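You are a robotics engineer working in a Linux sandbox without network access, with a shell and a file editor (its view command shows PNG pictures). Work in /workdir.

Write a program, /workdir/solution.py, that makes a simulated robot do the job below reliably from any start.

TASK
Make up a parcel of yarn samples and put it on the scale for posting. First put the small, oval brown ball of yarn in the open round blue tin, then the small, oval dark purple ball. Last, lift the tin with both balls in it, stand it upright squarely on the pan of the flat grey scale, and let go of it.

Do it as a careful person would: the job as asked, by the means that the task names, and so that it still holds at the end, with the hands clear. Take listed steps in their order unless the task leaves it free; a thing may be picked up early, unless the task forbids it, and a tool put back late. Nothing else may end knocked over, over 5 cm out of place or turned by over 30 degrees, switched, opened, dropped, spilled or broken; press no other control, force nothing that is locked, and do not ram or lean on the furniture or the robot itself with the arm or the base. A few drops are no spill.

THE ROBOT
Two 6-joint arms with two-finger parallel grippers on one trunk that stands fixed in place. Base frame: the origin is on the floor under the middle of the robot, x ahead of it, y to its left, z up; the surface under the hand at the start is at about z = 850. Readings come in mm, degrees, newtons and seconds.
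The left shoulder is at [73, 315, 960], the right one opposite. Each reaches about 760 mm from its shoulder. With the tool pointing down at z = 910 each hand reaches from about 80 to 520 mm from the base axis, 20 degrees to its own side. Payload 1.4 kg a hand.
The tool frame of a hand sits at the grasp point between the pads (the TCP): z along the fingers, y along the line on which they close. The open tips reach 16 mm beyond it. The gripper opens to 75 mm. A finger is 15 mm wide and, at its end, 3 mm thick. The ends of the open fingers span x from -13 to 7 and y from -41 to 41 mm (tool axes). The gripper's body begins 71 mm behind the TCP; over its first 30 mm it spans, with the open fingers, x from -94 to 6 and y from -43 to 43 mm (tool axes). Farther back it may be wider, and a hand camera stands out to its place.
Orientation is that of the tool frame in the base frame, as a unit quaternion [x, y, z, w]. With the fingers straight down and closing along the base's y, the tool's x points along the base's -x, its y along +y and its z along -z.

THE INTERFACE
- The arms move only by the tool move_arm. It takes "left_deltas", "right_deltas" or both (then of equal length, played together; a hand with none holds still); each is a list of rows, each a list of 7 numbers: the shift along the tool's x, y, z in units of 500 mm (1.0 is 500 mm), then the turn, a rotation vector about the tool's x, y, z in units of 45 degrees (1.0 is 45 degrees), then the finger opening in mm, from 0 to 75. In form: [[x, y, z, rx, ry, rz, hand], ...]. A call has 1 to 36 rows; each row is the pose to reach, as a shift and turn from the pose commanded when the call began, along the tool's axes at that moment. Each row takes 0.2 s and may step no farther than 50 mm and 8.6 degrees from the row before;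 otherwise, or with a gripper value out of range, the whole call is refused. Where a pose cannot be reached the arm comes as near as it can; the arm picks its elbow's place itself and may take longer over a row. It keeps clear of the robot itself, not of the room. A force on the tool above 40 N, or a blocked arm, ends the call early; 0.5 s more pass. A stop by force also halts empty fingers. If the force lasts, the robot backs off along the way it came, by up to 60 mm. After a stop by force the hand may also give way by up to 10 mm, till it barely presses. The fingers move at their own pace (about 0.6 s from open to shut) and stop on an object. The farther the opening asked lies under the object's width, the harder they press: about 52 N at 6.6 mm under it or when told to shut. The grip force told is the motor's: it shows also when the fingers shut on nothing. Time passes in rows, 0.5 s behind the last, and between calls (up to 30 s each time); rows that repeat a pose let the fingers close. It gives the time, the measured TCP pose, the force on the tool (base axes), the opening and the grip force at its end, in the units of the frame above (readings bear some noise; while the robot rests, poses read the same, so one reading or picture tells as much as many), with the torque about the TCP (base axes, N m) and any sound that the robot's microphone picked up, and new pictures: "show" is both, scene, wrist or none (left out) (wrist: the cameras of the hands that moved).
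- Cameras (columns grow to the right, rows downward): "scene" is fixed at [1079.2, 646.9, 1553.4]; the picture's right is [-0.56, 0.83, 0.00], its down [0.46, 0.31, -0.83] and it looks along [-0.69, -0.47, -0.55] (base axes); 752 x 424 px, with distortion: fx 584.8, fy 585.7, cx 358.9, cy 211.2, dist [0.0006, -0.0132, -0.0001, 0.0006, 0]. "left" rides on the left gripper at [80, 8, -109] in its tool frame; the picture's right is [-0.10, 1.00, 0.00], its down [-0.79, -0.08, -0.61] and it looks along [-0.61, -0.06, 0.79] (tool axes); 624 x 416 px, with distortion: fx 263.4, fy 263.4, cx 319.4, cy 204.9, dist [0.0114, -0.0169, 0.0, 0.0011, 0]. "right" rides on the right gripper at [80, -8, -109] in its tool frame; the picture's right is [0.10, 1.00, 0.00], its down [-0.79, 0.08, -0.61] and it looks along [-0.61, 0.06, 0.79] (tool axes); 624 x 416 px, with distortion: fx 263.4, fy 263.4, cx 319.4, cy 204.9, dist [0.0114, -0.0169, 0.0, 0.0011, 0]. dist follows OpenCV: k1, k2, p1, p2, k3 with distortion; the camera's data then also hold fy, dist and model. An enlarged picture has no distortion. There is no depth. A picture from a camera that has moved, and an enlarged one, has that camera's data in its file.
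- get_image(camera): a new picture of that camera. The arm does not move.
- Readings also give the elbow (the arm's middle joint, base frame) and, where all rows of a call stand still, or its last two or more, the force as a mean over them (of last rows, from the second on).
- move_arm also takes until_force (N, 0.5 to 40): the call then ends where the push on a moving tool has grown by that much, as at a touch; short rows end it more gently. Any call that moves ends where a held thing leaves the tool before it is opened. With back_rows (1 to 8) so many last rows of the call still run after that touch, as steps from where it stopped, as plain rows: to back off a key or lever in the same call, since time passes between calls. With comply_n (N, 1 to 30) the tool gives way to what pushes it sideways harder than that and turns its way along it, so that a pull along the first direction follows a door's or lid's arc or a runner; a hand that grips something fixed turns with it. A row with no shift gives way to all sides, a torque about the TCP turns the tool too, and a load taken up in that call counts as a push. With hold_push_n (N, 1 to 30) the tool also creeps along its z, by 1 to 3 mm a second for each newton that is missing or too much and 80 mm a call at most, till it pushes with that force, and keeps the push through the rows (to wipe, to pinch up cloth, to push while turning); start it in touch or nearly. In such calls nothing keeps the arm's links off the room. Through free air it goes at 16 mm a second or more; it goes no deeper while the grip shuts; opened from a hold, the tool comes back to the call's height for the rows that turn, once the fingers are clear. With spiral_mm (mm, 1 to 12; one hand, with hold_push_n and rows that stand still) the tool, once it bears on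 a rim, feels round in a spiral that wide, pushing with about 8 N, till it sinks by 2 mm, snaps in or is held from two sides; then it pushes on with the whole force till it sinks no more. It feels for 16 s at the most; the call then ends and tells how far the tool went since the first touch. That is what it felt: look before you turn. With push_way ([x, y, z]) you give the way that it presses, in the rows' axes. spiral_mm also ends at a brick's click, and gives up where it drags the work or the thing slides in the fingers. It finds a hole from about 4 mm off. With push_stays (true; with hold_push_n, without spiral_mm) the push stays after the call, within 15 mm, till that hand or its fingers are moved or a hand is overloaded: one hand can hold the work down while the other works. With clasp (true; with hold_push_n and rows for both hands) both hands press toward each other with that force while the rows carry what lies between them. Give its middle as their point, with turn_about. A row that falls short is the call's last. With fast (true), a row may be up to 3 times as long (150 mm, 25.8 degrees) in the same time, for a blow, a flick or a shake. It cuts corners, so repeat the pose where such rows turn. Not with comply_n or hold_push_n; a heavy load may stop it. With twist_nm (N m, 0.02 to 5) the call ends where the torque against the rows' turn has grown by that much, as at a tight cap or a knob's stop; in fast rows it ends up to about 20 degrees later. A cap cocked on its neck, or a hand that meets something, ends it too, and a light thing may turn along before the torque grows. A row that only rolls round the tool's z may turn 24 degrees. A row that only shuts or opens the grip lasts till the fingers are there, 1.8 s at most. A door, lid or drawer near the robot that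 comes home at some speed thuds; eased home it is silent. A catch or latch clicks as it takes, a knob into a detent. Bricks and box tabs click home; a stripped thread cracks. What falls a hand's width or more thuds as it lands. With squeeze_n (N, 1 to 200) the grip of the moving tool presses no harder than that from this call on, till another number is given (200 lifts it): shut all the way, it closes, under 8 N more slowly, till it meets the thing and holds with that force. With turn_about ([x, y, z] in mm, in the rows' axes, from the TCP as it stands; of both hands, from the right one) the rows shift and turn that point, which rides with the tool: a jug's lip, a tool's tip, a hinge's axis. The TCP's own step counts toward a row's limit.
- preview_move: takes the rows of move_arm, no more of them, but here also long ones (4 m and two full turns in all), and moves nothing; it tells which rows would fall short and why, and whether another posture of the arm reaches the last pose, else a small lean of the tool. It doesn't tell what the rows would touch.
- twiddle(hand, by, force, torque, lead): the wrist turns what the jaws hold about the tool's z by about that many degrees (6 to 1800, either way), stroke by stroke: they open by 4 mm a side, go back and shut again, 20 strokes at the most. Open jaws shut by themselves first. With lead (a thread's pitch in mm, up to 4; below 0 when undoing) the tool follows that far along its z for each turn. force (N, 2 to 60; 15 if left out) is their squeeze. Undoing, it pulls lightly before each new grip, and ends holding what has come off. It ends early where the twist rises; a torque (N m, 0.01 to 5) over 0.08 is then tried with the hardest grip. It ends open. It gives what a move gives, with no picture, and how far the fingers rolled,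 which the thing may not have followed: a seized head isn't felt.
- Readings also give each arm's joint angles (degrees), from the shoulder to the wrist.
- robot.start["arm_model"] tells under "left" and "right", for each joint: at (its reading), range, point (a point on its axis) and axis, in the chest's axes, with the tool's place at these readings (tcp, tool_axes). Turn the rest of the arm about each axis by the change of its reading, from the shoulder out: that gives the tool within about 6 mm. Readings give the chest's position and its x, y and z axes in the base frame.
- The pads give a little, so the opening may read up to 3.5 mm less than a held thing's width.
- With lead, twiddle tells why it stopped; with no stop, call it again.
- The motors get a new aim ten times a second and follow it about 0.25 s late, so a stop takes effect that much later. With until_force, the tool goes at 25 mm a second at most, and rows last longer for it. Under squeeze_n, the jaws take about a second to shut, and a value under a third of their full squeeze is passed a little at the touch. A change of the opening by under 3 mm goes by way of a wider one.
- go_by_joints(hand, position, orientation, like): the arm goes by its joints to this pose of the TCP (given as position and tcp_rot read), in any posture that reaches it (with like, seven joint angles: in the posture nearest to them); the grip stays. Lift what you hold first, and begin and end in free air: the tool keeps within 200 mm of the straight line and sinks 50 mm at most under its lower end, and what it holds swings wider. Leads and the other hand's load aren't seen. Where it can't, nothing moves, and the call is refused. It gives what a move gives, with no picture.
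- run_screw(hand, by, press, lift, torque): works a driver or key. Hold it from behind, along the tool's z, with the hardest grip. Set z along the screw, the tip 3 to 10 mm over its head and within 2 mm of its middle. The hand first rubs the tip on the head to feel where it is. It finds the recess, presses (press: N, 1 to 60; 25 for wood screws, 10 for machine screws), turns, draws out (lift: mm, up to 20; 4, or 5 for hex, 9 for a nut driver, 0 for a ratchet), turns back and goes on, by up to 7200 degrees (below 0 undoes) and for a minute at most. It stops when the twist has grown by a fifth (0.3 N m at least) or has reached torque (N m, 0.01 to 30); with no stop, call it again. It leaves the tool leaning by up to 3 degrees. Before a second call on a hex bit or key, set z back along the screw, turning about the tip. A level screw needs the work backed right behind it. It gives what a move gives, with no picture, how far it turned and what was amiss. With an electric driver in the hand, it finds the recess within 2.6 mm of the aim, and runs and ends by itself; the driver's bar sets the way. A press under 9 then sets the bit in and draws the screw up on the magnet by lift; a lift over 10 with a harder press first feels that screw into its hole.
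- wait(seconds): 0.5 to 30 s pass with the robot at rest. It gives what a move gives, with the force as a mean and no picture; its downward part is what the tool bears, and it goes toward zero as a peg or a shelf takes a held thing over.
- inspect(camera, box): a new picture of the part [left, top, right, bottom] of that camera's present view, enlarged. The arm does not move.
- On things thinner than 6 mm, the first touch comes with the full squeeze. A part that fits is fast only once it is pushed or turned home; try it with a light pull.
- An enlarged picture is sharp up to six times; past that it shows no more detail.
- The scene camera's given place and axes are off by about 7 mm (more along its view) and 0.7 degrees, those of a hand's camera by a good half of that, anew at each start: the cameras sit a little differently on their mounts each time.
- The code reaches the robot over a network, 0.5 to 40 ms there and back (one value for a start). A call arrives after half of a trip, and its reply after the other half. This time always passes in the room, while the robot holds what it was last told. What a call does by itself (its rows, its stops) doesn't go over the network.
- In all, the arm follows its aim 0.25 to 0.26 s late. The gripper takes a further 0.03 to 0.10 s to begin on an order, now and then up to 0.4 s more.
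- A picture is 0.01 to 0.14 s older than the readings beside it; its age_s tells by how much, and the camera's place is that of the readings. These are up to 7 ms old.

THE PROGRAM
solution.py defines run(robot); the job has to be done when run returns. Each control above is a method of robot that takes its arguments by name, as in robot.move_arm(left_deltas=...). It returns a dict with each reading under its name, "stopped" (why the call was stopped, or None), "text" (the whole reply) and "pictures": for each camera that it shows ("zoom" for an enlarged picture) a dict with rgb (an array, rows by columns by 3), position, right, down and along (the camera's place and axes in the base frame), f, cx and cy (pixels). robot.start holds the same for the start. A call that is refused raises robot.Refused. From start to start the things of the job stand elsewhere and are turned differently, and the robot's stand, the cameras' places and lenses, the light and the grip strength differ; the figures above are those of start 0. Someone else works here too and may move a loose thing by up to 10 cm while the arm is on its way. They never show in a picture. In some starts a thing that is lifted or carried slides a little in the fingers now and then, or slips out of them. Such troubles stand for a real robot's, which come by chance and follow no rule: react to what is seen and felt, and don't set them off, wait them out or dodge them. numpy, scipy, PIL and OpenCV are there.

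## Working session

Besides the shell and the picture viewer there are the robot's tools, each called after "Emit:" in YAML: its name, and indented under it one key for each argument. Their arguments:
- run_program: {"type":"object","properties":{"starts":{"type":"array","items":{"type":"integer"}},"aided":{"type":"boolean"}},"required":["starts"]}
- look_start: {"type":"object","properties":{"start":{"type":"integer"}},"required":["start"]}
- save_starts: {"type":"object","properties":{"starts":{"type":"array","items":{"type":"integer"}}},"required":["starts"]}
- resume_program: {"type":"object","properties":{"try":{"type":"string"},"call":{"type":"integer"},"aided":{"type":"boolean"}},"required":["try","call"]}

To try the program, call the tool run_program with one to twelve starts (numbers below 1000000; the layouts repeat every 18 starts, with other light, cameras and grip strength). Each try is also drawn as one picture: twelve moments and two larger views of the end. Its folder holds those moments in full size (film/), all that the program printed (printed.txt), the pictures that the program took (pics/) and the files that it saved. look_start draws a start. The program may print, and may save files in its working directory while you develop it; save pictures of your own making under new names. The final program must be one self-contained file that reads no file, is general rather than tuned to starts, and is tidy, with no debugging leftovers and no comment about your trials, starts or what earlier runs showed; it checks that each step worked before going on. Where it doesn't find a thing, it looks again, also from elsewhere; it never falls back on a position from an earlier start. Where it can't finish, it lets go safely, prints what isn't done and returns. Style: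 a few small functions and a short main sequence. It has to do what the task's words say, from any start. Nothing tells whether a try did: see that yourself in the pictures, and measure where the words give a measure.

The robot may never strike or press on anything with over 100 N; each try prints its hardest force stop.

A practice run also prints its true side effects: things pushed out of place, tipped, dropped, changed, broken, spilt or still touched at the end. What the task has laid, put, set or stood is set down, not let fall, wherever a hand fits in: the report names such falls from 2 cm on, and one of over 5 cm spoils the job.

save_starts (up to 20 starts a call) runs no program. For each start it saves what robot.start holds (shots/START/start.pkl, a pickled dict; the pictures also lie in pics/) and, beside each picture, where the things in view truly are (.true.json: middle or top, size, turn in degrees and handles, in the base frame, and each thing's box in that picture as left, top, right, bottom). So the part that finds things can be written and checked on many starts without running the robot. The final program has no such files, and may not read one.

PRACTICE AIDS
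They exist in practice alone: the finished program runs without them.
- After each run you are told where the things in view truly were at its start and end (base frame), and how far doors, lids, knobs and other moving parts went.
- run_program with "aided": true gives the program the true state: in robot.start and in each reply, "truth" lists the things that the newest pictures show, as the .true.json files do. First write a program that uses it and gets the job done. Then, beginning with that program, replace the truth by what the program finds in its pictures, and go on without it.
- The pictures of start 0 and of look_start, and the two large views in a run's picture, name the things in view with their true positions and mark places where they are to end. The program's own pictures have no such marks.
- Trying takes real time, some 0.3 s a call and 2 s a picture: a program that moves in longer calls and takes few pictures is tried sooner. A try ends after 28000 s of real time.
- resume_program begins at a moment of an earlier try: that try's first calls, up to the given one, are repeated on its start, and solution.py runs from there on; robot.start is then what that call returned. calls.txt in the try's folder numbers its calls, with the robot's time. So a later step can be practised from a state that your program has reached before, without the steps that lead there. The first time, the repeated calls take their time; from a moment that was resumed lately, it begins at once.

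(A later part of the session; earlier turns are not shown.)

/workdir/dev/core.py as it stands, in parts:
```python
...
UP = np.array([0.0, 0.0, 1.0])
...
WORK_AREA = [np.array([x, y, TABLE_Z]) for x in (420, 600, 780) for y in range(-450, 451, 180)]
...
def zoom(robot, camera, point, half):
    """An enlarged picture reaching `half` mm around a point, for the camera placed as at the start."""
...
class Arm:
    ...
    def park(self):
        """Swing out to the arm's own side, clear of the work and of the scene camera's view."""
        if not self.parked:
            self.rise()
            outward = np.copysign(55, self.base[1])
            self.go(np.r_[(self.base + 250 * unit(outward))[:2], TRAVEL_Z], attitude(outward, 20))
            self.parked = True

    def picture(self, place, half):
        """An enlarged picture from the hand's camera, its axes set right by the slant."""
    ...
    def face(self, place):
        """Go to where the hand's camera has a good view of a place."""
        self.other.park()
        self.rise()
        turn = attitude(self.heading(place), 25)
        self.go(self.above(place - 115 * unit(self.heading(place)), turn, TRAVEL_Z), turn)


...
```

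Emit:
run_program:
  starts: [6,11,24,25,26,29,30,31,33,35,36,37]
  aided: true

```text
start 6: the program ran to its end; ended at 250 s after 131 calls; force stops 0; side effects: none; picture: runs/011_start6/film.png
truly, at the start (base frame, mm): walnut yarn ball middle [535.0, 250.0, 869.0], turned -90.0 degrees; sample tin middle [476.0, 29.0, 895.0], turned 160.0 degrees; damson yarn ball middle [653.0, 250.0, 869.0], turned -90.0 degrees; yarn scale pan top [608.0, -200.0, 868.0], turned -90.0 degrees; yarn scale tare button middle [504.0, -255.0, 869.0], slid to -0.0 (shut 0.0, open 2.0); yarn scale middle [590.0, -200.0, 859.0], turned -90.0 degrees; wad of wool waste middle [445.0, -555.0, 857.0], turned 10.0 degrees; wad of wool waste middle [500.0, -585.0, 857.0], turned -40.0 degrees; wad of wool waste middle [560.0, -565.0, 857.0], turned -90.0 degrees; lint roller middle [752.0, -399.0, 876.0], turned 0.0 degrees; navy yarn ball middle [756.0, 176.0, 873.0], turned -173.0 degrees
truly, at the end (base frame, mm): walnut yarn ball middle [638.0, -183.0, 891.0], turned -148.0 degrees; sample tin middle [605.0, -201.0, 913.0], turned 142.0 degrees; damson yarn ball middle [592.0, -208.0, 891.0], turned -141.0 degrees; yarn scale pan top [608.0, -200.0, 868.0], turned -90.0 degrees; wad of wool waste middle [445.0, -555.0, 857.0], turned 10.0 degrees; wad of wool waste middle [500.0, -585.0, 857.0], turned -40.0 degrees; wad of wool waste middle [560.0, -565.0, 857.0], turned -90.0 degrees; yarn scale tare button middle [504.0, -255.0, 869.0], slid to -0.0 (shut 0.0, open 2.0)
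truly, parts that move: yarn scale tare button slides from 0 (shut) to 2 (open) mm: -0 at the start, -0 to -0 on the way, -0 at the end; lint roller drum turns from 0 (shut) to 360 (open) degrees: -0 at the start, -0 to -0 on the way, -0 at the end

start 11: the program ran to its end; ended at 228 s after 124 calls; force stops 0; side effects: none; picture: runs/011_start11/film.png
truly, at the start (base frame, mm): walnut yarn ball middle [435.0, 250.0, 869.0], turned -90.0 degrees; sample tin middle [470.0, 34.0, 895.0], turned -88.0 degrees; damson yarn ball middle [553.0, 250.0, 869.0], turned -90.0 degrees; yarn scale pan top [508.0, -200.0, 868.0], turned -90.0 degrees; yarn scale tare button middle [404.0, -255.0, 869.0], slid to -0.0 (shut 0.0, open 2.0); yarn scale middle [490.0, -200.0, 859.0], turned -90.0 degrees; wad of wool waste middle [345.0, -555.0, 857.0], turned 10.0 degrees; wad of wool waste middle [400.0, -585.0, 857.0], turned -40.0 degrees; wad of wool waste middle [460.0, -565.0, 857.0], turned -90.0 degrees; navy yarn ball middle [656.0, 176.0, 873.0], turned -173.0 degrees
truly, at the end (base frame, mm): walnut yarn ball middle [532.0, -194.0, 891.0], turned -149.0 degrees; sample tin middle [501.0, -196.0, 913.0], turned -113.0 degrees; damson yarn ball middle [478.0, -203.0, 891.0], turned 31.0 degrees; yarn scale pan top [508.0, -200.0, 868.0], turned -90.0 degrees; wad of wool waste middle [345.0, -555.0, 857.0], turned 10.0 degrees; wad of wool waste middle [400.0, -585.0, 857.0], turned -40.0 degrees; wad of wool waste middle [460.0, -565.0, 857.0], turned -90.0 degrees; yarn scale tare button middle [404.0, -255.0, 869.0], slid to -0.0 (shut 0.0, open 2.0); empty paper tube middle [550.0, -690.0, 864.0], turned 90.0 degrees;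 rust yarn cop middle [585.0, 675.0, 876.0], turned 83.0 degrees
truly, parts that move: yarn scale tare button slides from 0 (shut) to 2 (open) mm: -0 at the start, -0 to -0 on the way, -0 at the end; lint roller drum turns from 0 (shut) to 360 (open) degrees: -0 at the start, -0 to -0 on the way, -0 at the end

start 24: the program ran to its end; ended at 237 s after 125 calls; force stops 0; side effects: none; picture: runs/011_start24/film.png
truly, at the start (base frame, mm): walnut yarn ball middle [535.0, 250.0, 869.0], turned -90.0 degrees; sample tin middle [476.0, 29.0, 895.0], turned 160.0 degrees; damson yarn ball middle [653.0, 250.0, 869.0], turned -90.0 degrees; yarn scale pan top [608.0, -200.0, 868.0], turned -90.0 degrees; yarn scale tare button middle [504.0, -255.0, 869.0], slid to -0.0 (shut 0.0, open 2.0); yarn scale middle [590.0, -200.0, 859.0], turned -90.0 degrees; wad of wool waste middle [445.0, -555.0, 857.0], turned 10.0 degrees; wad of wool waste middle [500.0, -585.0, 857.0], turned -40.0 degrees; wad of wool waste middle [560.0, -565.0, 857.0], turned -90.0 degrees; lint roller middle [752.0, -399.0, 876.0], turned 0.0 degrees; navy yarn ball middle [756.0, 176.0, 873.0], turned -173.0 degrees
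truly, at the end (base frame, mm): walnut yarn ball middle [637.0, -193.0, 891.0], turned -148.0 degrees; sample tin middle [606.0, -204.0, 913.0], turned 132.0 degrees; damson yarn ball middle [577.0, -223.0, 891.0], turned -151.0 degrees; yarn scale pan top [608.0, -200.0, 868.0], turned -90.0 degrees; wad of wool waste middle [445.0, -555.0, 857.0], turned 10.0 degrees; wad of wool waste middle [500.0, -585.0, 857.0], turned -40.0 degrees; wad of wool waste middle [560.0, -565.0, 857.0], turned -90.0 degrees; yarn scale tare button middle [504.0, -255.0, 869.0], slid to -0.0 (shut 0.0, open 2.0)
truly, parts that move: yarn scale tare button slides from 0 (shut) to 2 (open) mm: -0 at the start, -0 to -0 on the way, -0 at the end; lint roller drum turns from 0 (shut) to 360 (open) degrees: -0 at the start, -0 to -0 on the way, -0 at the end

start 25: the program ran to its end; ended at 233 s after 121 calls; force stops 0; side effects: none; picture: runs/011_start25/film.png
truly, at the start (base frame, mm): walnut yarn ball middle [435.0, 200.0, 869.0], turned -90.0 degrees; sample tin middle [480.0, -15.0, 895.0], turned -93.0 degrees; damson yarn ball middle [553.0, 200.0, 869.0], turned -90.0 degrees; yarn scale pan top [508.0, -250.0, 868.0], turned -90.0 degrees; yarn scale tare button middle [404.0, -305.0, 869.0], slid to -0.0 (shut 0.0, open 2.0); yarn scale middle [490.0, -250.0, 859.0], turned -90.0 degrees; wad of wool waste middle [345.0, -605.0, 857.0], turned 10.0 degrees; navy yarn ball middle [656.0, 126.0, 873.0], turned -173.0 degrees; lint roller middle [652.0, -449.0, 876.0], turned 0.0 degrees; wad of wool waste middle [400.0, -635.0, 857.0], turned -40.0 degrees; wad of wool waste middle [460.0, -615.0, 857.0], turned -90.0 degrees; rust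 yarn cop middle [585.0, 625.0, 876.0], turned 83.0 degrees; maroon yarn cop middle [749.0, 427.0, 873.0], turned -6.0 degrees; silver marl yarn cop middle [788.0, 140.0, 914.0], turned 83.0 degrees; denim heather yarn cop middle [755.0, 85.0, 875.0], turned -70.0 degrees; lint roller drum middle [708.0, -449.0, 876.0], turned to -0.0 degrees (shut 0.0, open 360.0)
truly, at the end (base frame, mm): walnut yarn ball middle [530.0, -256.0, 891.0], turned -155.0 degrees; sample tin middle [508.0, -253.0, 913.0], turned -121.0 degrees; damson yarn ball middle [482.0, -270.0, 891.0], turned 26.0 degrees; wad of wool waste middle [345.0, -605.0, 857.0], turned 10.0 degrees; wad of wool waste middle [400.0, -635.0, 857.0], turned -40.0 degrees; yarn scale tare button middle [404.0, -305.0, 869.0], slid to -0.0 (shut 0.0, open 2.0); wad of wool waste middle [460.0, -615.0, 857.0], turned -90.0 degrees; yarn scale middle [490.0, -250.0, 859.0], turned -90.0 degrees; lint roller middle [652.0, -449.0, 876.0], turned 0.0 degrees; rust yarn cop middle [585.0, 625.0, 876.0], turned 83.0 degrees; empty paper tube middle [550.0, -740.0, 864.0], turned 90.0 degrees
truly, parts that move: yarn scale tare button slides from 0 (shut) to 2 (open) mm: -0 at the start, -0 to -0 on the way, -0 at the end; lint roller drum turns from 0 (shut) to 360 (open) degrees: -0 at the start, -0 to -0 on the way, -0 at the end

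start 26: the program ran to its end; ended at 231 s after 123 calls; force stops 0; side effects: none; picture: runs/011_start26/film.png
truly, at the start (base frame, mm): walnut yarn ball middle [485.0, 250.0, 869.0], turned -90.0 degrees; sample tin middle [442.0, 31.0, 895.0], turned 130.0 degrees; damson yarn ball middle [603.0, 250.0, 869.0], turned -90.0 degrees; yarn scale pan top [558.0, -200.0, 868.0], turned -90.0 degrees; yarn scale tare button middle [454.0, -255.0, 869.0], slid to -0.0 (shut 0.0, open 2.0); yarn scale middle [540.0, -200.0, 859.0], turned -90.0 degrees; wad of wool waste middle [395.0, -555.0, 857.0], turned 10.0 degrees; lint roller middle [702.0, -399.0, 876.0], turned 0.0 degrees; wad of wool waste middle [510.0, -565.0, 857.0], turned -90.0 degrees; wad of wool waste middle [450.0, -585.0, 857.0], turned -40.0 degrees; navy yarn ball middle [706.0, 176.0, 873.0], turned -173.0 degrees; empty paper tube middle [600.0, -690.0, 864.0], turned 90.0 degrees; maroon yarn cop middle [799.0, 477.0, 873.0], turned -6.0 degrees; rust yarn cop middle [635.0, 675.0, 876.0], turned 83.0 degrees; silver marl yarn cop middle [838.0, 190.0, 914.0], turned 83.0 degrees; denim heather yarn cop middle [805.0, 135.0, 875.0], turned -70.0 degrees
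truly, at the end (base frame, mm): walnut yarn ball middle [587.0, -208.0, 891.0], turned -172.0 degrees; sample tin middle [550.0, -201.0, 913.0], turned 107.0 degrees; damson yarn ball middle [546.0, -227.0, 892.0], turned 19.0 degrees; yarn scale pan top [558.0, -200.0, 868.0], turned -90.0 degrees; wad of wool waste middle [395.0, -555.0, 857.0], turned 10.0 degrees; wad of wool waste middle [450.0, -585.0, 857.0], turned -40.0 degrees; wad of wool waste middle [510.0, -565.0, 857.0], turned -90.0 degrees; yarn scale tare button middle [454.0, -255.0, 869.0], slid to -0.0 (shut 0.0, open 2.0)
truly, parts that move: yarn scale tare button slides from 0 (shut) to 2 (open) mm: -0 at the start, -0 to -0 on the way, -0 at the end; lint roller drum turns from 0 (shut) to 360 (open) degrees: -0 at the start, -0 to -0 on the way, -0 at the end

start 29: the program ran to its end; ended at 229 s after 122 calls; force stops 0; side effects: none; picture: runs/011_start29/film.png
truly, at the start (base frame, mm): walnut yarn ball middle [435.0, 250.0, 869.0], turned -90.0 degrees; sample tin middle [470.0, 34.0, 895.0], turned -88.0 degrees; damson yarn ball middle [553.0, 250.0, 869.0], turned -90.0 degrees; yarn scale pan top [508.0, -200.0, 868.0], turned -90.0 degrees; yarn scale tare button middle [404.0, -255.0, 869.0], slid to -0.0 (shut 0.0, open 2.0); yarn scale middle [490.0, -200.0, 859.0], turned -90.0 degrees; wad of wool waste middle [345.0, -555.0, 857.0], turned 10.0 degrees; wad of wool waste middle [400.0, -585.0, 857.0], turned -40.0 degrees; wad of wool waste middle [460.0, -565.0, 857.0], turned -90.0 degrees; lint roller middle [652.0, -399.0, 876.0], turned 0.0 degrees; navy yarn ball middle [656.0, 176.0, 873.0], turned -173.0 degrees; lint roller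 drum middle [708.0, -399.0, 876.0], turned to -0.0 degrees (shut 0.0, open 360.0)
truly, at the end (base frame, mm): walnut yarn ball middle [526.0, -201.0, 891.0], turned -153.0 degrees; sample tin middle [497.0, -203.0, 913.0], turned -113.0 degrees; damson yarn ball middle [473.0, -214.0, 891.0], turned 27.0 degrees; wad of wool waste middle [345.0, -555.0, 857.0], turned 10.0 degrees; wad of wool waste middle [400.0, -585.0, 857.0], turned -40.0 degrees; wad of wool waste middle [460.0, -565.0, 857.0], turned -90.0 degrees; yarn scale tare button middle [404.0, -255.0, 869.0], slid to -0.0 (shut 0.0, open 2.0); empty paper tube middle [550.0, -690.0, 864.0], turned 90.0 degrees; rust yarn cop middle [585.0, 675.0, 876.0], turned 83.0 degrees
truly, parts that move: yarn scale tare button slides from 0 (shut) to 2 (open) mm: -0 at the start, -0 to -0 on the way, -0 at the end; lint roller drum turns from 0 (shut) to 360 (open) degrees: -0 at the start, -0 to -0 on the way, -0 at the end

start 30: the program ran to its end; ended at 235 s after 121 calls; force stops 0; side effects: none; picture: runs/011_start30/film.png
truly, at the start (base frame, mm): walnut yarn ball middle [485.0, 200.0, 869.0], turned -90.0 degrees; sample tin middle [414.0, -40.0, 895.0], turned 161.0 degrees; damson yarn ball middle [603.0, 200.0, 869.0], turned -90.0 degrees; yarn scale pan top [558.0, -250.0, 868.0], turned -90.0 degrees; yarn scale tare button middle [454.0, -305.0, 869.0], slid to -0.0 (shut 0.0, open 2.0); yarn scale middle [540.0, -250.0, 859.0], turned -90.0 degrees; lint roller middle [702.0, -449.0, 876.0], turned 0.0 degrees; wad of wool waste middle [510.0, -615.0, 857.0], turned -90.0 degrees; wad of wool waste middle [450.0, -635.0, 857.0], turned -40.0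 degrees; navy yarn ball middle [706.0, 126.0, 873.0], turned -173.0 degrees; lint roller drum middle [758.0, -449.0, 876.0], turned to -0.0 degrees (shut 0.0, open 360.0); rust yarn cop middle [635.0, 625.0, 876.0], turned 83.0 degrees; maroon yarn cop middle [799.0, 427.0, 873.0], turned -6.0 degrees
truly, at the end (base frame, mm): walnut yarn ball middle [599.0, -242.0, 891.0], turned -149.0 degrees; sample tin middle [559.0, -249.0, 913.0], turned 131.0 degrees; damson yarn ball middle [538.0, -265.0, 891.0], turned 27.0 degrees; wad of wool waste middle [395.0, -605.0, 857.0], turned 10.0 degrees; wad of wool waste middle [450.0, -635.0, 857.0], turned -40.0 degrees; yarn scale tare button middle [454.0, -305.0, 869.0], slid to -0.0 (shut 0.0, open 2.0); wad of wool waste middle [510.0, -615.0, 857.0], turned -90.0 degrees
truly, parts that move: yarn scale tare button slides from 0 (shut) to 2 (open) mm: -0 at the start, -0 to -0 on the way, -0 at the end; lint roller drum turns from 0 (shut) to 360 (open) degrees: -0 at the start, -0 to -0 on the way, -0 at the end

start 31: the program ran to its end; ended at 277 s after 144 calls; force stops 0; side effects: none; picture: runs/011_start31/film.png
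truly, at the start (base frame, mm): walnut yarn ball middle [485.0, 200.0, 869.0], turned -90.0 degrees; sample tin middle [502.0, 34.0, 895.0], turned -16.0 degrees; damson yarn ball middle [603.0, 200.0, 869.0], turned -90.0 degrees; yarn scale pan top [558.0, -250.0, 868.0], turned -90.0 degrees; yarn scale tare button middle [454.0, -305.0, 869.0], slid to -0.0 (shut 0.0, open 2.0); yarn scale middle [540.0, -250.0, 859.0], turned -90.0 degrees; lint roller middle [702.0, -449.0, 876.0], turned 0.0 degrees; navy yarn ball middle [706.0, 126.0, 873.0], turned -173.0 degrees; lint roller drum middle [758.0, -449.0, 876.0], turned to -0.0 degrees (shut 0.0, open 360.0); rust yarn cop middle [635.0, 625.0, 876.0], turned 83.0 degrees; maroon yarn cop middle [799.0, 427.0, 873.0], turned -6.0 degrees
truly, at the end (base frame, mm): walnut yarn ball middle [582.0, -242.0, 892.0], turned -158.0 degrees; sample tin middle [557.0, -249.0, 913.0], turned -50.0 degrees; damson yarn ball middle [521.0, -264.0, 891.0], turned -154.0 degrees; yarn scale pan top [558.0, -250.0, 868.0], turned -90.0 degrees; wad of wool waste middle [395.0, -605.0, 857.0], turned 10.0 degrees; yarn scale tare button middle [454.0, -305.0, 869.0], slid to -0.0 (shut 0.0, open 2.0); wad of wool waste middle [510.0, -615.0, 857.0], turned -90.0 degrees; yarn scale middle [540.0, -250.0, 859.0], turned -90.0 degrees
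truly, parts that move: yarn scale tare button slides from 0 (shut) to 2 (open) mm: -0 at the start, -0 to -0 on the way, -0 at the end; lint roller drum turns from 0 (shut) to 360 (open) degrees: -0 at the start, -0 to -0 on the way, -0 at the end

start 33: the program ran to its end; ended at 225 s after 119 calls; force stops 0; side effects: none; picture: runs/011_start33/film.png
truly, at the start (base frame, mm): walnut yarn ball middle [435.0, 250.0, 869.0], turned -90.0 degrees; sample tin middle [516.0, 96.0, 895.0], turned 3.0 degrees; damson yarn ball middle [553.0, 250.0, 869.0], turned -90.0 degrees; yarn scale pan top [508.0, -200.0, 868.0], turned -90.0 degrees; yarn scale tare button middle [404.0, -255.0, 869.0], slid to -0.0 (shut 0.0, open 2.0); yarn scale middle [490.0, -200.0, 859.0], turned -90.0 degrees; wad of wool waste middle [345.0, -555.0, 857.0], turned 10.0 degrees; wad of wool waste middle [400.0, -585.0, 857.0], turned -40.0 degrees; wad of wool waste middle [460.0, -565.0, 857.0], turned -90.0 degrees; lint roller middle [652.0, -399.0, 876.0], turned 0.0 degrees; navy yarn ball middle [656.0, 176.0, 873.0], turned -173.0 degrees; lint roller drum middle [708.0, -399.0, 876.0], turned to -0.0 degrees (shut 0.0, open 360.0)
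truly, at the end (base frame, mm): walnut yarn ball middle [531.0, -193.0, 891.0], turned -149.0 degrees; sample tin middle [504.0, -196.0, 913.0], turned -31.0 degrees; damson yarn ball middle [482.0, -212.0, 891.0], turned 31.0 degrees; wad of wool waste middle [345.0, -555.0, 857.0], turned 10.0 degrees; wad of wool waste middle [400.0, -585.0, 857.0], turned -40.0 degrees; wad of wool waste middle [460.0, -565.0, 857.0], turned -90.0 degrees; yarn scale tare button middle [404.0, -255.0, 869.0], slid to -0.0 (shut 0.0, open 2.0); empty paper tube middle [550.0, -690.0, 864.0], turned 90.0 degrees; lint roller middle [652.0, -399.0, 876.0], turned 0.0 degrees; rust yarn cop middle [585.0, 675.0, 876.0], turned 83.0 degrees; yarn scale middle [490.0, -200.0, 859.0], turned -90.0 degrees
truly, parts that move: yarn scale tare button slides from 0 (shut) to 2 (open) mm: -0 at the start, -0 to -0 on the way, -0 at the end; lint roller drum turns from 0 (shut) to 360 (open) degrees: -0 at the start, -0 to -0 on the way, -0 at the end
the right arm stopped: stopped in row 8 (right hand): the held thing left the tool; the commanded pose is now the measured one

start 35: the program ran to its end; ended at 241 s after 126 calls; force stops 0; side effects: none; picture: runs/011_start35/film.png
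truly, at the start (base frame, mm): walnut yarn ball middle [585.0, 200.0, 869.0], turned -90.0 degrees; sample tin middle [524.0, 34.0, 895.0], turned 7.0 degrees; damson yarn ball middle [703.0, 200.0, 869.0], turned -90.0 degrees; yarn scale pan top [658.0, -250.0, 868.0], turned -90.0 degrees; yarn scale tare button middle [554.0, -305.0, 869.0], slid to -0.0 (shut 0.0, open 2.0); yarn scale middle [640.0, -250.0, 859.0], turned -90.0 degrees; wad of wool waste middle [610.0, -615.0, 857.0], turned -90.0 degrees; lint roller middle [802.0, -449.0, 876.0], turned 0.0 degrees; navy yarn ball middle [806.0, 126.0, 873.0], turned -173.0 degrees
truly, at the end (base frame, mm): walnut yarn ball middle [685.0, -254.0, 891.0], turned -156.0 degrees; sample tin middle [653.0, -255.0, 913.0], turned -27.0 degrees; damson yarn ball middle [628.0, -256.0, 891.0], turned 21.0 degrees; yarn scale pan top [658.0, -250.0, 868.0], turned -90.0 degrees; wad of wool waste middle [495.0, -605.0, 857.0], turned 10.0 degrees; yarn scale tare button middle [554.0, -305.0, 869.0], slid to -0.0 (shut 0.0, open 2.0); wad of wool waste middle [610.0, -615.0, 857.0], turned -90.0 degrees
truly, parts that move: yarn scale tare button slides from 0 (shut) to 2 (open) mm: -0 at the start, -0 to -0 on the way, -0 at the end; lint roller drum turns from 0 (shut) to 360 (open) degrees: -0 at the start, -0 to -0 on the way, -0 at the end

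start 36: the program ran to its end; ended at 233 s after 126 calls; force stops 0; side effects: none; picture: runs/011_start36/film.png
truly, at the start (base frame, mm): walnut yarn ball middle [485.0, 300.0, 869.0], turned -90.0 degrees; sample tin middle [516.0, 82.0, 895.0], turned 136.0 degrees; damson yarn ball middle [603.0, 300.0, 869.0], turned -90.0 degrees; yarn scale pan top [558.0, -150.0, 868.0], turned -90.0 degrees; yarn scale tare button middle [454.0, -205.0, 869.0], slid to -0.0 (shut 0.0, open 2.0); yarn scale middle [540.0, -150.0, 859.0], turned -90.0 degrees; wad of wool waste middle [395.0, -505.0, 857.0], turned 10.0 degrees; wad of wool waste middle [450.0, -535.0, 857.0], turned -40.0 degrees; wad of wool waste middle [510.0, -515.0, 857.0], turned -90.0 degrees; lint roller middle [702.0, -349.0, 876.0], turned 0.0 degrees; lint roller drum middle [758.0, -349.0, 876.0], turned to -0.0 degrees (shut 0.0, open 360.0); rust yarn cop middle [635.0, 725.0, 876.0], turned 83.0 degrees; empty paper tube middle [600.0, -640.0, 864.0], turned 90.0 degrees
truly, at the end (base frame, mm): walnut yarn ball middle [590.0, -142.0, 891.0], turned -145.0 degrees; sample tin middle [558.0, -152.0, 913.0], turned 111.0 degrees; damson yarn ball middle [537.0, -170.0, 891.0], turned 38.0 degrees; wad of wool waste middle [395.0, -505.0, 857.0], turned 10.0 degrees; wad of wool waste middle [450.0, -535.0, 857.0], turned -40.0 degrees; wad of wool waste middle [510.0, -515.0, 857.0], turned -90.0 degrees; yarn scale tare button middle [454.0, -205.0, 869.0], slid to -0.0 (shut 0.0, open 2.0); empty paper tube middle [600.0, -640.0, 864.0], turned 90.0 degrees
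truly, parts that move: yarn scale tare button slides from 0 (shut) to 2 (open) mm: -0 at the start, -0 to -0 on the way, -0 at the end; lint roller drum turns from 0 (shut) to 360 (open) degrees: -0 at the start, -0 to -0 on the way, -0 at the end

start 37: the program ran to its end; ended at 149 s after 55 calls; force stops 0; side effects: none; picture: runs/011_start37/film.png
truly, at the start (base frame, mm): walnut yarn ball middle [485.0, 100.0, 869.0], turned -90.0 degrees; sample tin middle [468.0, -48.0, 895.0], turned 159.0 degrees; damson yarn ball middle [603.0, 100.0, 869.0], turned -90.0 degrees; yarn scale pan top [558.0, -350.0, 868.0], turned -90.0 degrees; yarn scale tare button middle [454.0, -405.0, 869.0], slid to -0.0 (shut 0.0, open 2.0); yarn scale middle [540.0, -350.0, 859.0], turned -90.0 degrees; rust yarn cop middle [635.0, 525.0, 876.0], turned 83.0 degrees; lint roller middle [702.0, -549.0, 876.0], turned 0.0 degrees; maroon yarn cop middle [799.0, 327.0, 873.0], turned -6.0 degrees; navy yarn ball middle [706.0, 26.0, 873.0], turned -173.0 degrees; lint roller drum middle [758.0, -549.0, 876.0], turned to -0.0 degrees (shut 0.0, open 360.0)
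truly, at the end (base frame, mm): walnut yarn ball middle [485.0, 100.0, 869.0], turned -90.0 degrees; sample tin middle [468.0, -48.0, 895.0], turned 159.0 degrees; damson yarn ball middle [603.0, 100.0, 869.0], turned -90.0 degrees; yarn scale pan top [558.0, -350.0, 868.0], turned -90.0 degrees; yarn scale tare button middle [454.0, -405.0, 869.0], slid to -0.0 (shut 0.0, open 2.0); wad of wool waste middle [395.0, -705.0, 857.0], turned 10.0 degrees; wad of wool waste middle [450.0, -735.0, 857.0], turned -40.0 degrees; yarn scale middle [540.0, -350.0, 859.0], turned -90.0 degrees; wad of wool waste middle [510.0, -715.0, 857.0], turned -90.0 degrees; rust yarn cop middle [635.0, 525.0, 876.0], turned 83.0 degrees
truly, parts that move: yarn scale tare button slides from 0 (shut) to 2 (open) mm: -0 at the start, -0 to -0 on the way, -0 at the end; lint roller drum turns from 0 (shut) to 360 (open) degrees: -0 at the start, -0 to -0 on the way, -0 at the end
the left arm cannot reach that far
the left arm cannot reach that far
the left arm cannot reach that far
the left arm cannot reach that far
the left arm cannot reach that far
the left arm cannot reach that far
the left arm cannot reach that far
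the left arm cannot reach that far
Not done: put the brown ball in the tin; put the purple ball in the tin; stand the tin squarely on the scale
```

```bash
cd /workdir && python dev/sum.py '011*' | cut -c1-420; head -30 runs/011_start37/full.txt | cut -c1-200
```

```text
011_start11 tin at ['510,-195,913', '501,-196,913'] | low: [] | 
011_start24 tin at [] | low: ['#21 s scale 0.75'] | 
011_start25 tin at ['508,-254,913'] | low: ['#24 r tin 0.68', '#27 r tin 0.68'] | 
011_start26 tin at ['559,-188,913'] | low: [] | 
011_start29 tin at ['513,-189,913'] | low: [] | 
011_start30 tin at ['567,-257,913', '559,-249,913'] | low: [] | 
011_start31 tin at [] | low: ['#1 l tin 0.73', '#2 l tin 0.73', '#16 l brown ball 0.12'] | 7:MOVED sample tin (502, 34, 895)->(436, 83, 895)
011_start33 tin at [] | low: [] | 102:TEXT [] stopped in row 8 (right hand): the held thing left the tool; the commanded pose is now the measured on ; 104:!! the right arm stopped: stopped in row 8 (right hand): the held thing left the tool; the commanded pose is n
011_start35 tin at [] | low: ['#32 r tin 0.74'] | 
011_start36 tin at ['566,-161,913', '558,-152,913'] | low: [] | 
011_start37 tin at [] | low: ['#13 s brown ball 0.73', '#14 l brown ball 0.75', '#17 l brown ball 0.75', '#27 l brown ball 0.75'] | 26:!! the left arm cannot reach that far ; 31:!! the left arm cannot reach that far ; 36:!! the left arm cannot reach that far ; 41:!! the left arm cannot reach that far ; 46:!! the left arm cannot reach that far ; 51:!! the left arm cannot reach that far ; 56:!! the left arm cannot reac
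011_start6 tin at [] | low: ['#8 l tin 0.56'] | 10:MOVED sample tin (476, 29, 895)->(567, 19, 895)
0-2 l [399,300,980] hd -1 tilt 1 err [0,0,-8] F [-1,-1,-1] w 74.9
2-4 l [359,300,1010] hd -1 tilt 1 err [3,1,4] F [7,-1,4] w 74.9
4-8 l [203,505,1010] hd 55 tilt 20 err [-2,-1,2] F [2,1,2] w 74.9
8-9 r [398,-303,980] hd 0 tilt 1 err [0,0,-2] F [-1,0,-2] w 75.2
9-11 r [358,-303,1010] hd 0 tilt 1 err [3,0,-1] F [4,0,1] w 75.2
11-15 r [203,-505,1010] hd -55 tilt 20 err [-3,0,3] F [1,0,0] w 75.2
   see#0 scene tin near [420,90,850] 100 -> [491,25,850] [-6.9,3.1,-0.0] 0.29 no 
   see#1 scene tin near [600,90,850] 100 -> [492,25,850] [-6.5,1.8,0.0] 0.27 no 
   see#2 scene tin near [420,270,850] 100 -> [320,170,850] [0.0,0.0,0.0] 0.0 no 
   see#3 scene tin near [600,270,850] 100 -> [696,210,849] [0.4,0.4,0.0] 0.1 no 
   see#4 scene tin near [420,-90,850] 100 -> [466,-32,855] [0.7,-0.7,0.0] 0.88 OK ERR[-2,16,5]
15-24 l [377,41,1010] hd -39 tilt 25 err [1,3,4] F [0,1,1] w 74.9
   see#5 left tin near [466,-32,850] 90 -> [470,-71,869] [-2.9,-3.7,0.0] 0.92 OK ERR[2,-23,19]
   see#6 left tin near [466,-32,850] 90 -> [460,-63,858] [-0.1,-0.0,0.0] 0.92 OK ERR[-8,-15,8]
24-34 l [203,505,1010] hd 55 tilt 20 err [4,-4,-1] F [-2,-2,-3] w 74.9
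   see#7 scene brown ball near [420,90,869] 100 -> [479,124,869] [0.0,-0.0,2.1] 0.6 no 
   see#8 scene brown ball near [600,90,869] 100 -> [479,125,868] [0.0,-0.0,3.2] 0.6 no 
   see#9 scene brown ball near [420,270,869] 100 -> [474,150,867] [-0.0,0.0,39.6] 0.42 no 
   see#10 scene brown ball near [600,270,869] 100 -> [493,180,868] [-0.0,-0.0,0.3] 0.38 no 
   see#11 scene brown ball near [420,-90,869] 100 -> [320,-190,869] [0.0,0.0,-90.0] 0.0 no 
   see#12 scene brown ball near [600,-90,869] 100 -> [699,-45,869] [-0.0,0.0,53.4] 0.27 no 
   see#13 scene brown ball near [780,90,869] 100 -> [761,170,869] [-0.0,0.0,-87.2] 0.73 OK ERR[276,70,0]
34-52 l [550,209,1010] hd -11 tilt 25 err [3,7,7] F [-9,2,-4] w 74.9
   see#14 left brown ball near [761,170,869] 90 -> [843,218,863] [0.0,0.0,-97.9] 0.75 OK ERR[358,118,-6]
52-55 l [554,248,1010] hd -6 tilt 25 err [1,-2,1] F [-1,-1,1] w 74.9
   see#15 left brown ball near [843,218,863] 90 -> [850,231,859] [0.0,0.0,-93.9] 0.77 OK ERR[365,131,-10]
!! the left arm cannot reach that far
55-63 l [375,15,1010] hd -42 tilt 25 err [-1,0,-8] F [-2,3,-2] w 74.9
   see#16 left tin near [460,-63,858] 90 -> [461,-62,860] [-0.5,-0.4,-0.0] 0.76 OK ERR[-7,-14,10]
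63-68 l [557,257,1010] hd -5 tilt 25 err [0,-1,8] F [11,-1,5] w 74.9
```

```bash
cd /workdir && cat dev/show2.py; python dev/show2.py dev/a.png 3 0.8 011_start37:7,13,14,15,5,6
```

```text
import sys,pickle,re; sys.path.insert(0,'dev')
from core import *
# usage: show2.py out cols scale run:idx,idx,a-b ...
out,cols,sc=sys.argv[1],int(sys.argv[2]),float(sys.argv[3])
TH={'tin':Tin(),'scale':Scale(),'brown ball':BROWN,'purple ball':PURPLE} if 'BROWN' in dir() else {'tin':Tin(),'scale':Scale(),'brown ball':Ball('brown',90,21,.3),'purple ball':Ball('purple',67,20.3,.4)}
ims=[]
for a in sys.argv[4:]:
    run,ids=a.split(':'); log=pickle.load(open('runs/'+run+'/log2.pkl','rb'))
    idx=[]
    for t in ids.split(','):
        if re.match(r'\d+-\d+$',t): idx+=range(int(t.split('-')[0]),int(t.split('-')[1])+1)
        elif t.isdigit(): idx.append(int(t))
        else: idx+=[i for i,e in enumerate(log) if re.search(t,e['cam']+' '+e['tag'])]
    for i in idx:
        e=log[i]; v=e['view']; im=cv2.convertScaleAbs(v['rgb'][:,:,::-1].copy(),alpha=1.3); txt=f"{run[4:]} {i} {e['tag']}"
        for f in e.get('fits',[]):
            th=TH[f['name']]; m=th.mask(v,px_per_mm(v,f['near']))
            cv2.drawContours(im,cv2.findContours(m.astype(np.uint8),1,1)[0],-1,(0,255,0),1)
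            for u in th.outline(v,f['pose'][:3],Rotation.from_euler('XYZ',f['pose'][3:],degrees=True).as_matrix()): cv2.circle(im,tuple(np.clip(u,-99,999).round().astype(int)),2,(0,0,255),-1)
            txt+=f" {f['share']:.2f}"
        im=cv2.resize(cv2.getRectSubPix(im,(624,416),(im.shape[1]/2,im.shape[0]/2)),None,fx=sc,fy=sc,interpolation=cv2.INTER_AREA)
        cv2.putText(im,txt,(3,13),0,0.42,(0,255,255),1); ims.append(im)
while len(ims)%cols: ims.append(np.zeros_like(ims[0]))
cv2.imwrite(out,np.vstack([np.hstack(ims[i:i+cols]) for i in range(0,len(ims),cols)]))
```

View /workdir/dev/a.png

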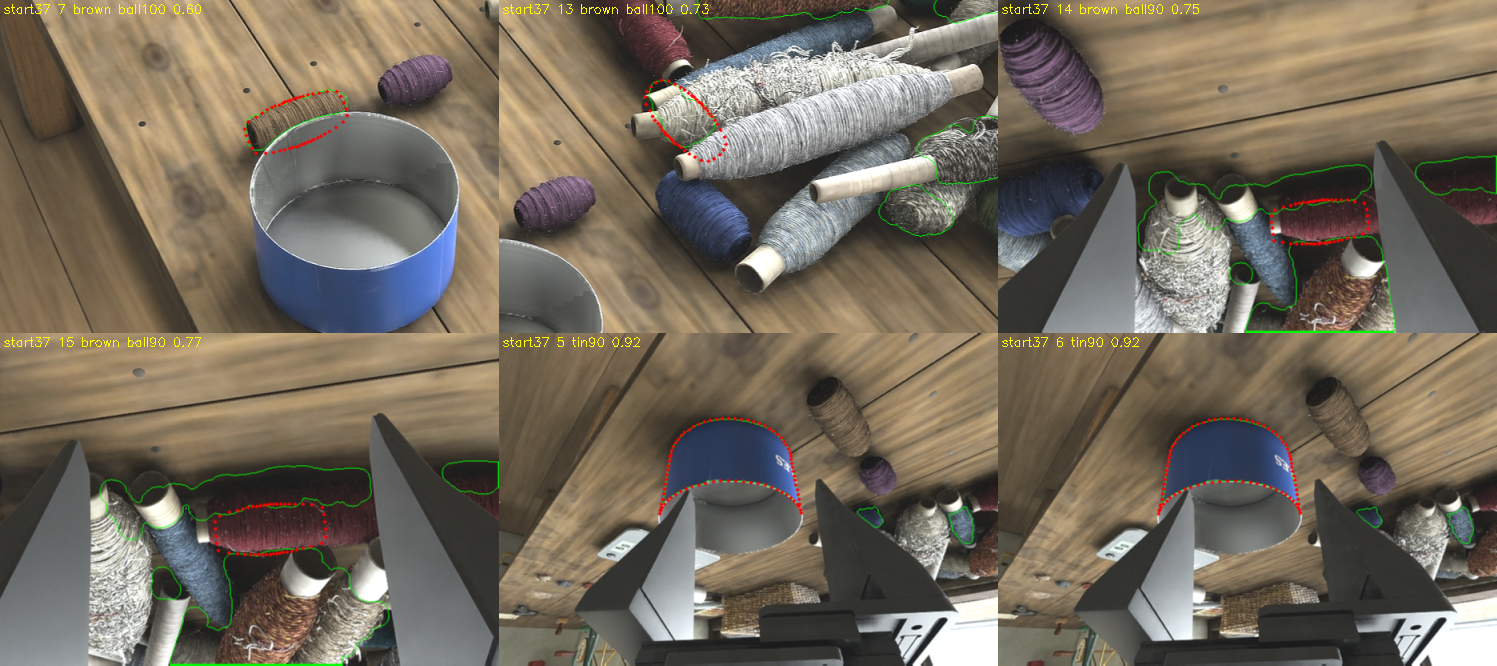

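```bash
cd /workdir && python dev/show2.py dev/a.png 3 0.8 011_start25:24,27 011_start31:1,16 011_start35:32 011_start6:8 011_start24:21 011_start29:26-27; tail -32 runs/011_start29/full.txt | cut -c1-170; cat dev/t_false.py
```

```text
192-194 r [444,-152,932] hd 58 tilt 25 err [3,-1,0] F [-4,-1,-4] w 5.0
      TRUTH walnut yarn ball [542,-183,902] -> [542,-183,891] -144.0 90
      TRUTH sample tin [511,-189,921] -> [513,-189,913] -108.0 0
      TRUTH damson yarn ball [489,-202,896] -> [490,-202,891] 36.0 90
   grip 50 49.7 [453,-152,936]
195-197 r [444,-152,990] hd 58 tilt 25 err [1,-2,-5] F [-2,0,-2] w 49.7
197-198 r [446,-154,1010] hd 58 tilt 24 err [-1,0,4] F [-2,-1,-2] w 49.7
198-201 r [401,-221,1010] hd 13 tilt 25 err [2,4,1] F [3,1,1] w 49.7
   see#23 right tin near [513,-195,860] 90 -> [516,-187,857] [-0.8,1.5,0.0] 0.9 OK ERR[3,2,-11]
201-202 r [377,-224,1010] hd 14 tilt 25 err [1,0,2] F [3,0,2] w 49.7
   see#24 right scale near [489,-197,860] 90 -> [489,-197,859] [-0.5,0.7,4.2] 1.0 OK ERR[-1,3,-9]
   see#25 right tin near [516,-187,857] 14 -> [515,-184,860] [-0.0,0.0,0.0] 0.93 OK ERR[2,5,-8]
202-207 r [444,-152,1010] hd 58 tilt 25 err [-1,-5,1] F [-4,-2,-2] w 49.7
207-208 r [444,-152,990] hd 58 tilt 25 err [0,0,3] F [1,0,1] w 49.7
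208-210 r [444,-152,930] hd 58 tilt 25 err [0,1,1] F [0,-1,2] w 49.7
      TRUTH sample tin [513,-189,913] -> [505,-190,915] -113.0 1
   grip 0 5.2 [443,-149,929]
      TRUTH sample tin [505,-190,915] -> [501,-195,915] -112.0 2
      TRUTH sample tin [501,-195,915] -> [499,-198,915] -112.0 2
      TRUTH sample tin [499,-198,915] -> [496,-203,915] -113.0 2
211-215 r [436,-164,929] hd 58 tilt 25 err [-1,0,0] F [5,2,1] w 5.2
      TRUTH walnut yarn ball [524,-202,895] -> [526,-201,891] -153.0 90
      TRUTH damson yarn ball [469,-216,893] -> [473,-214,891] 27.0 90
   grip 50 49.6 [434,-171,928]
216-218 r [436,-164,990] hd 58 tilt 25 err [-2,-5,-5] F [-2,0,-3] w 49.6
218-219 r [435,-169,1010] hd 58 tilt 24 err [0,0,2] F [-3,-1,-2] w 49.6
219-222 r [404,-212,1010] hd 14 tilt 25 err [0,3,0] F [1,1,1] w 49.6
   see#26 right tin near [515,-184,860] 90 -> [502,-202,857] [-0.7,1.4,-0.0] 0.9 OK ERR[5,1,-11]
222-224 r [377,-224,1010] hd 13 tilt 25 err [1,2,2] F [4,1,2] w 49.6
   see#27 right scale near [489,-197,859] 90 -> [490,-198,861] [-0.3,-0.7,4.1] 1.0 OK ERR[0,2,-7]
   see#28 right tin near [502,-202,857] 14 -> [500,-200,861] [-0.0,0.0,0.0] 0.94 OK ERR[3,3,-7]
224-229 r [203,-505,1010] hd -55 tilt 20 err [-6,2,-2] F [-2,2,-1] w 49.6
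import sys,pickle,glob,re,time; sys.path.insert(0,'dev')
from core import *
from multiprocessing import Pool
np.set_printoptions(suppress=True,precision=0,linewidth=200)
TH={'brown ball':Ball('brown',90,21,.3),'purple ball':Ball('purple',67,20.3,.4)}
N={'brown ball': 'walnut yarn ball', 'purple ball': 'damson yarn ball'}
def job(run):
    log=pickle.load(open(run+'/log2.pkl','rb')); out=[]
    for i,e in enumerate(log):
        for f in e.get('fits',[]):
            if 'ball' not in f['name'] and not (e['cam']=='scene' or i%3==0): continue
            for n,th in TH.items():
                T=e['truth'].get(N[n]); near=np.r_[f['near'][:2],869]
                q,sh=th.fit(e['view'],near,100,[],th.slack)
                out.append((run[5:],i,e['cam'],e['tag'],n,round(sh,2),apart(q,T['centre']) if T else 999,q[:3],n==f['name']))
    return out
runs=sorted(r for g in sys.argv[1:] for r in glob.glob('runs/'+g))
R=sum(Pool(2).map(job,runs),[])
for n in TH:
    print(n,'true (asked):',sorted(float(r[5]) for r in R if r[4]==n and r[6]<35 and r[8] and r[2]!='scene'))
    for r in sorted((r for r in R if r[4]==n and r[6]>35),key=lambda r:-r[5])[:10]: print('  false',*r[:6],round(r[6]),r[7])
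```

View /workdir/dev/a.png

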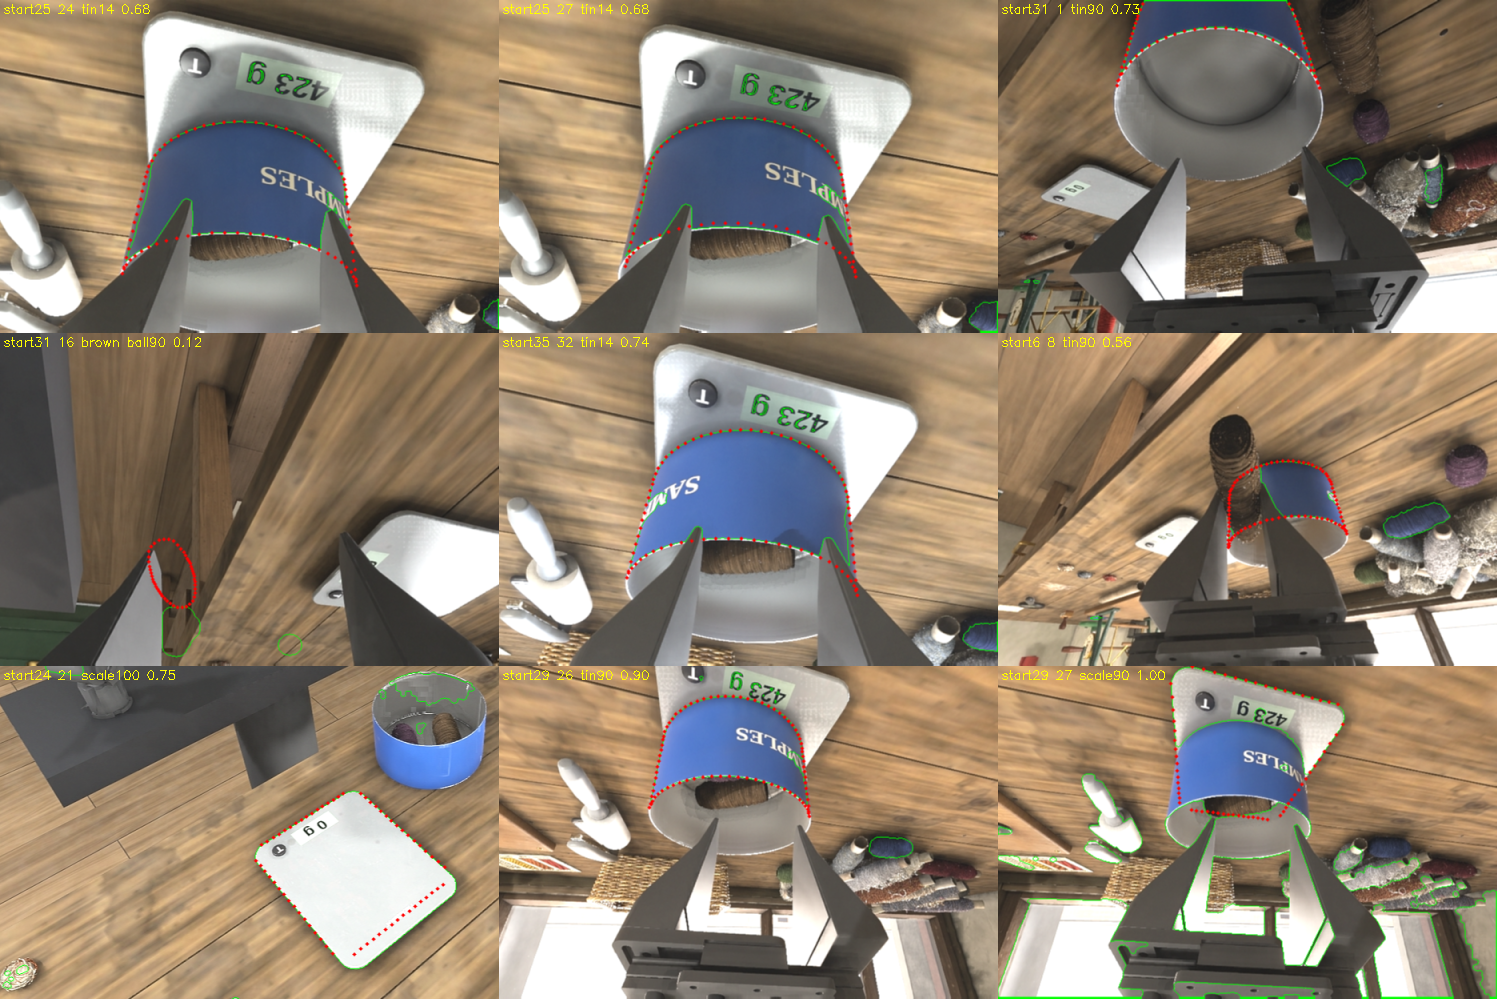

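```bash
cd /workdir && cat > dev/sweep.py <<'EOF'


def run(robot):
    left, right = Arm(robot, "left"), Arm(robot, "right")
    left.other, right.other = right, left
    left.park(); right.park()
    for spot in WORK_AREA:
        if spot[1] > -300:
            zoom(robot, "scene", spot + 19 * UP, 150); _log[-1].update(tag='sweep', near=spot)
    rng = np.random.default_rng()
    spots = [np.array([x + rng.uniform(-40, 40), y + rng.uniform(-40, 40), 850]) for x, y in
             ((600, 450), (760, 450), (780, 330), (800, 220), (780, 120), (760, 0), (740, -100), (600, 90), (600, 270), (420, 270), (420, 90))]
    for spot in spots:
        left.face(spot + 19 * UP)
        left.picture(spot + 19 * UP, 140); _log[-1].update(tag='sweep', near=spot)
EOF
cat dev/core.py dev/sweep.py dev/tail.py > solution.py
```

```text
(no output)
```

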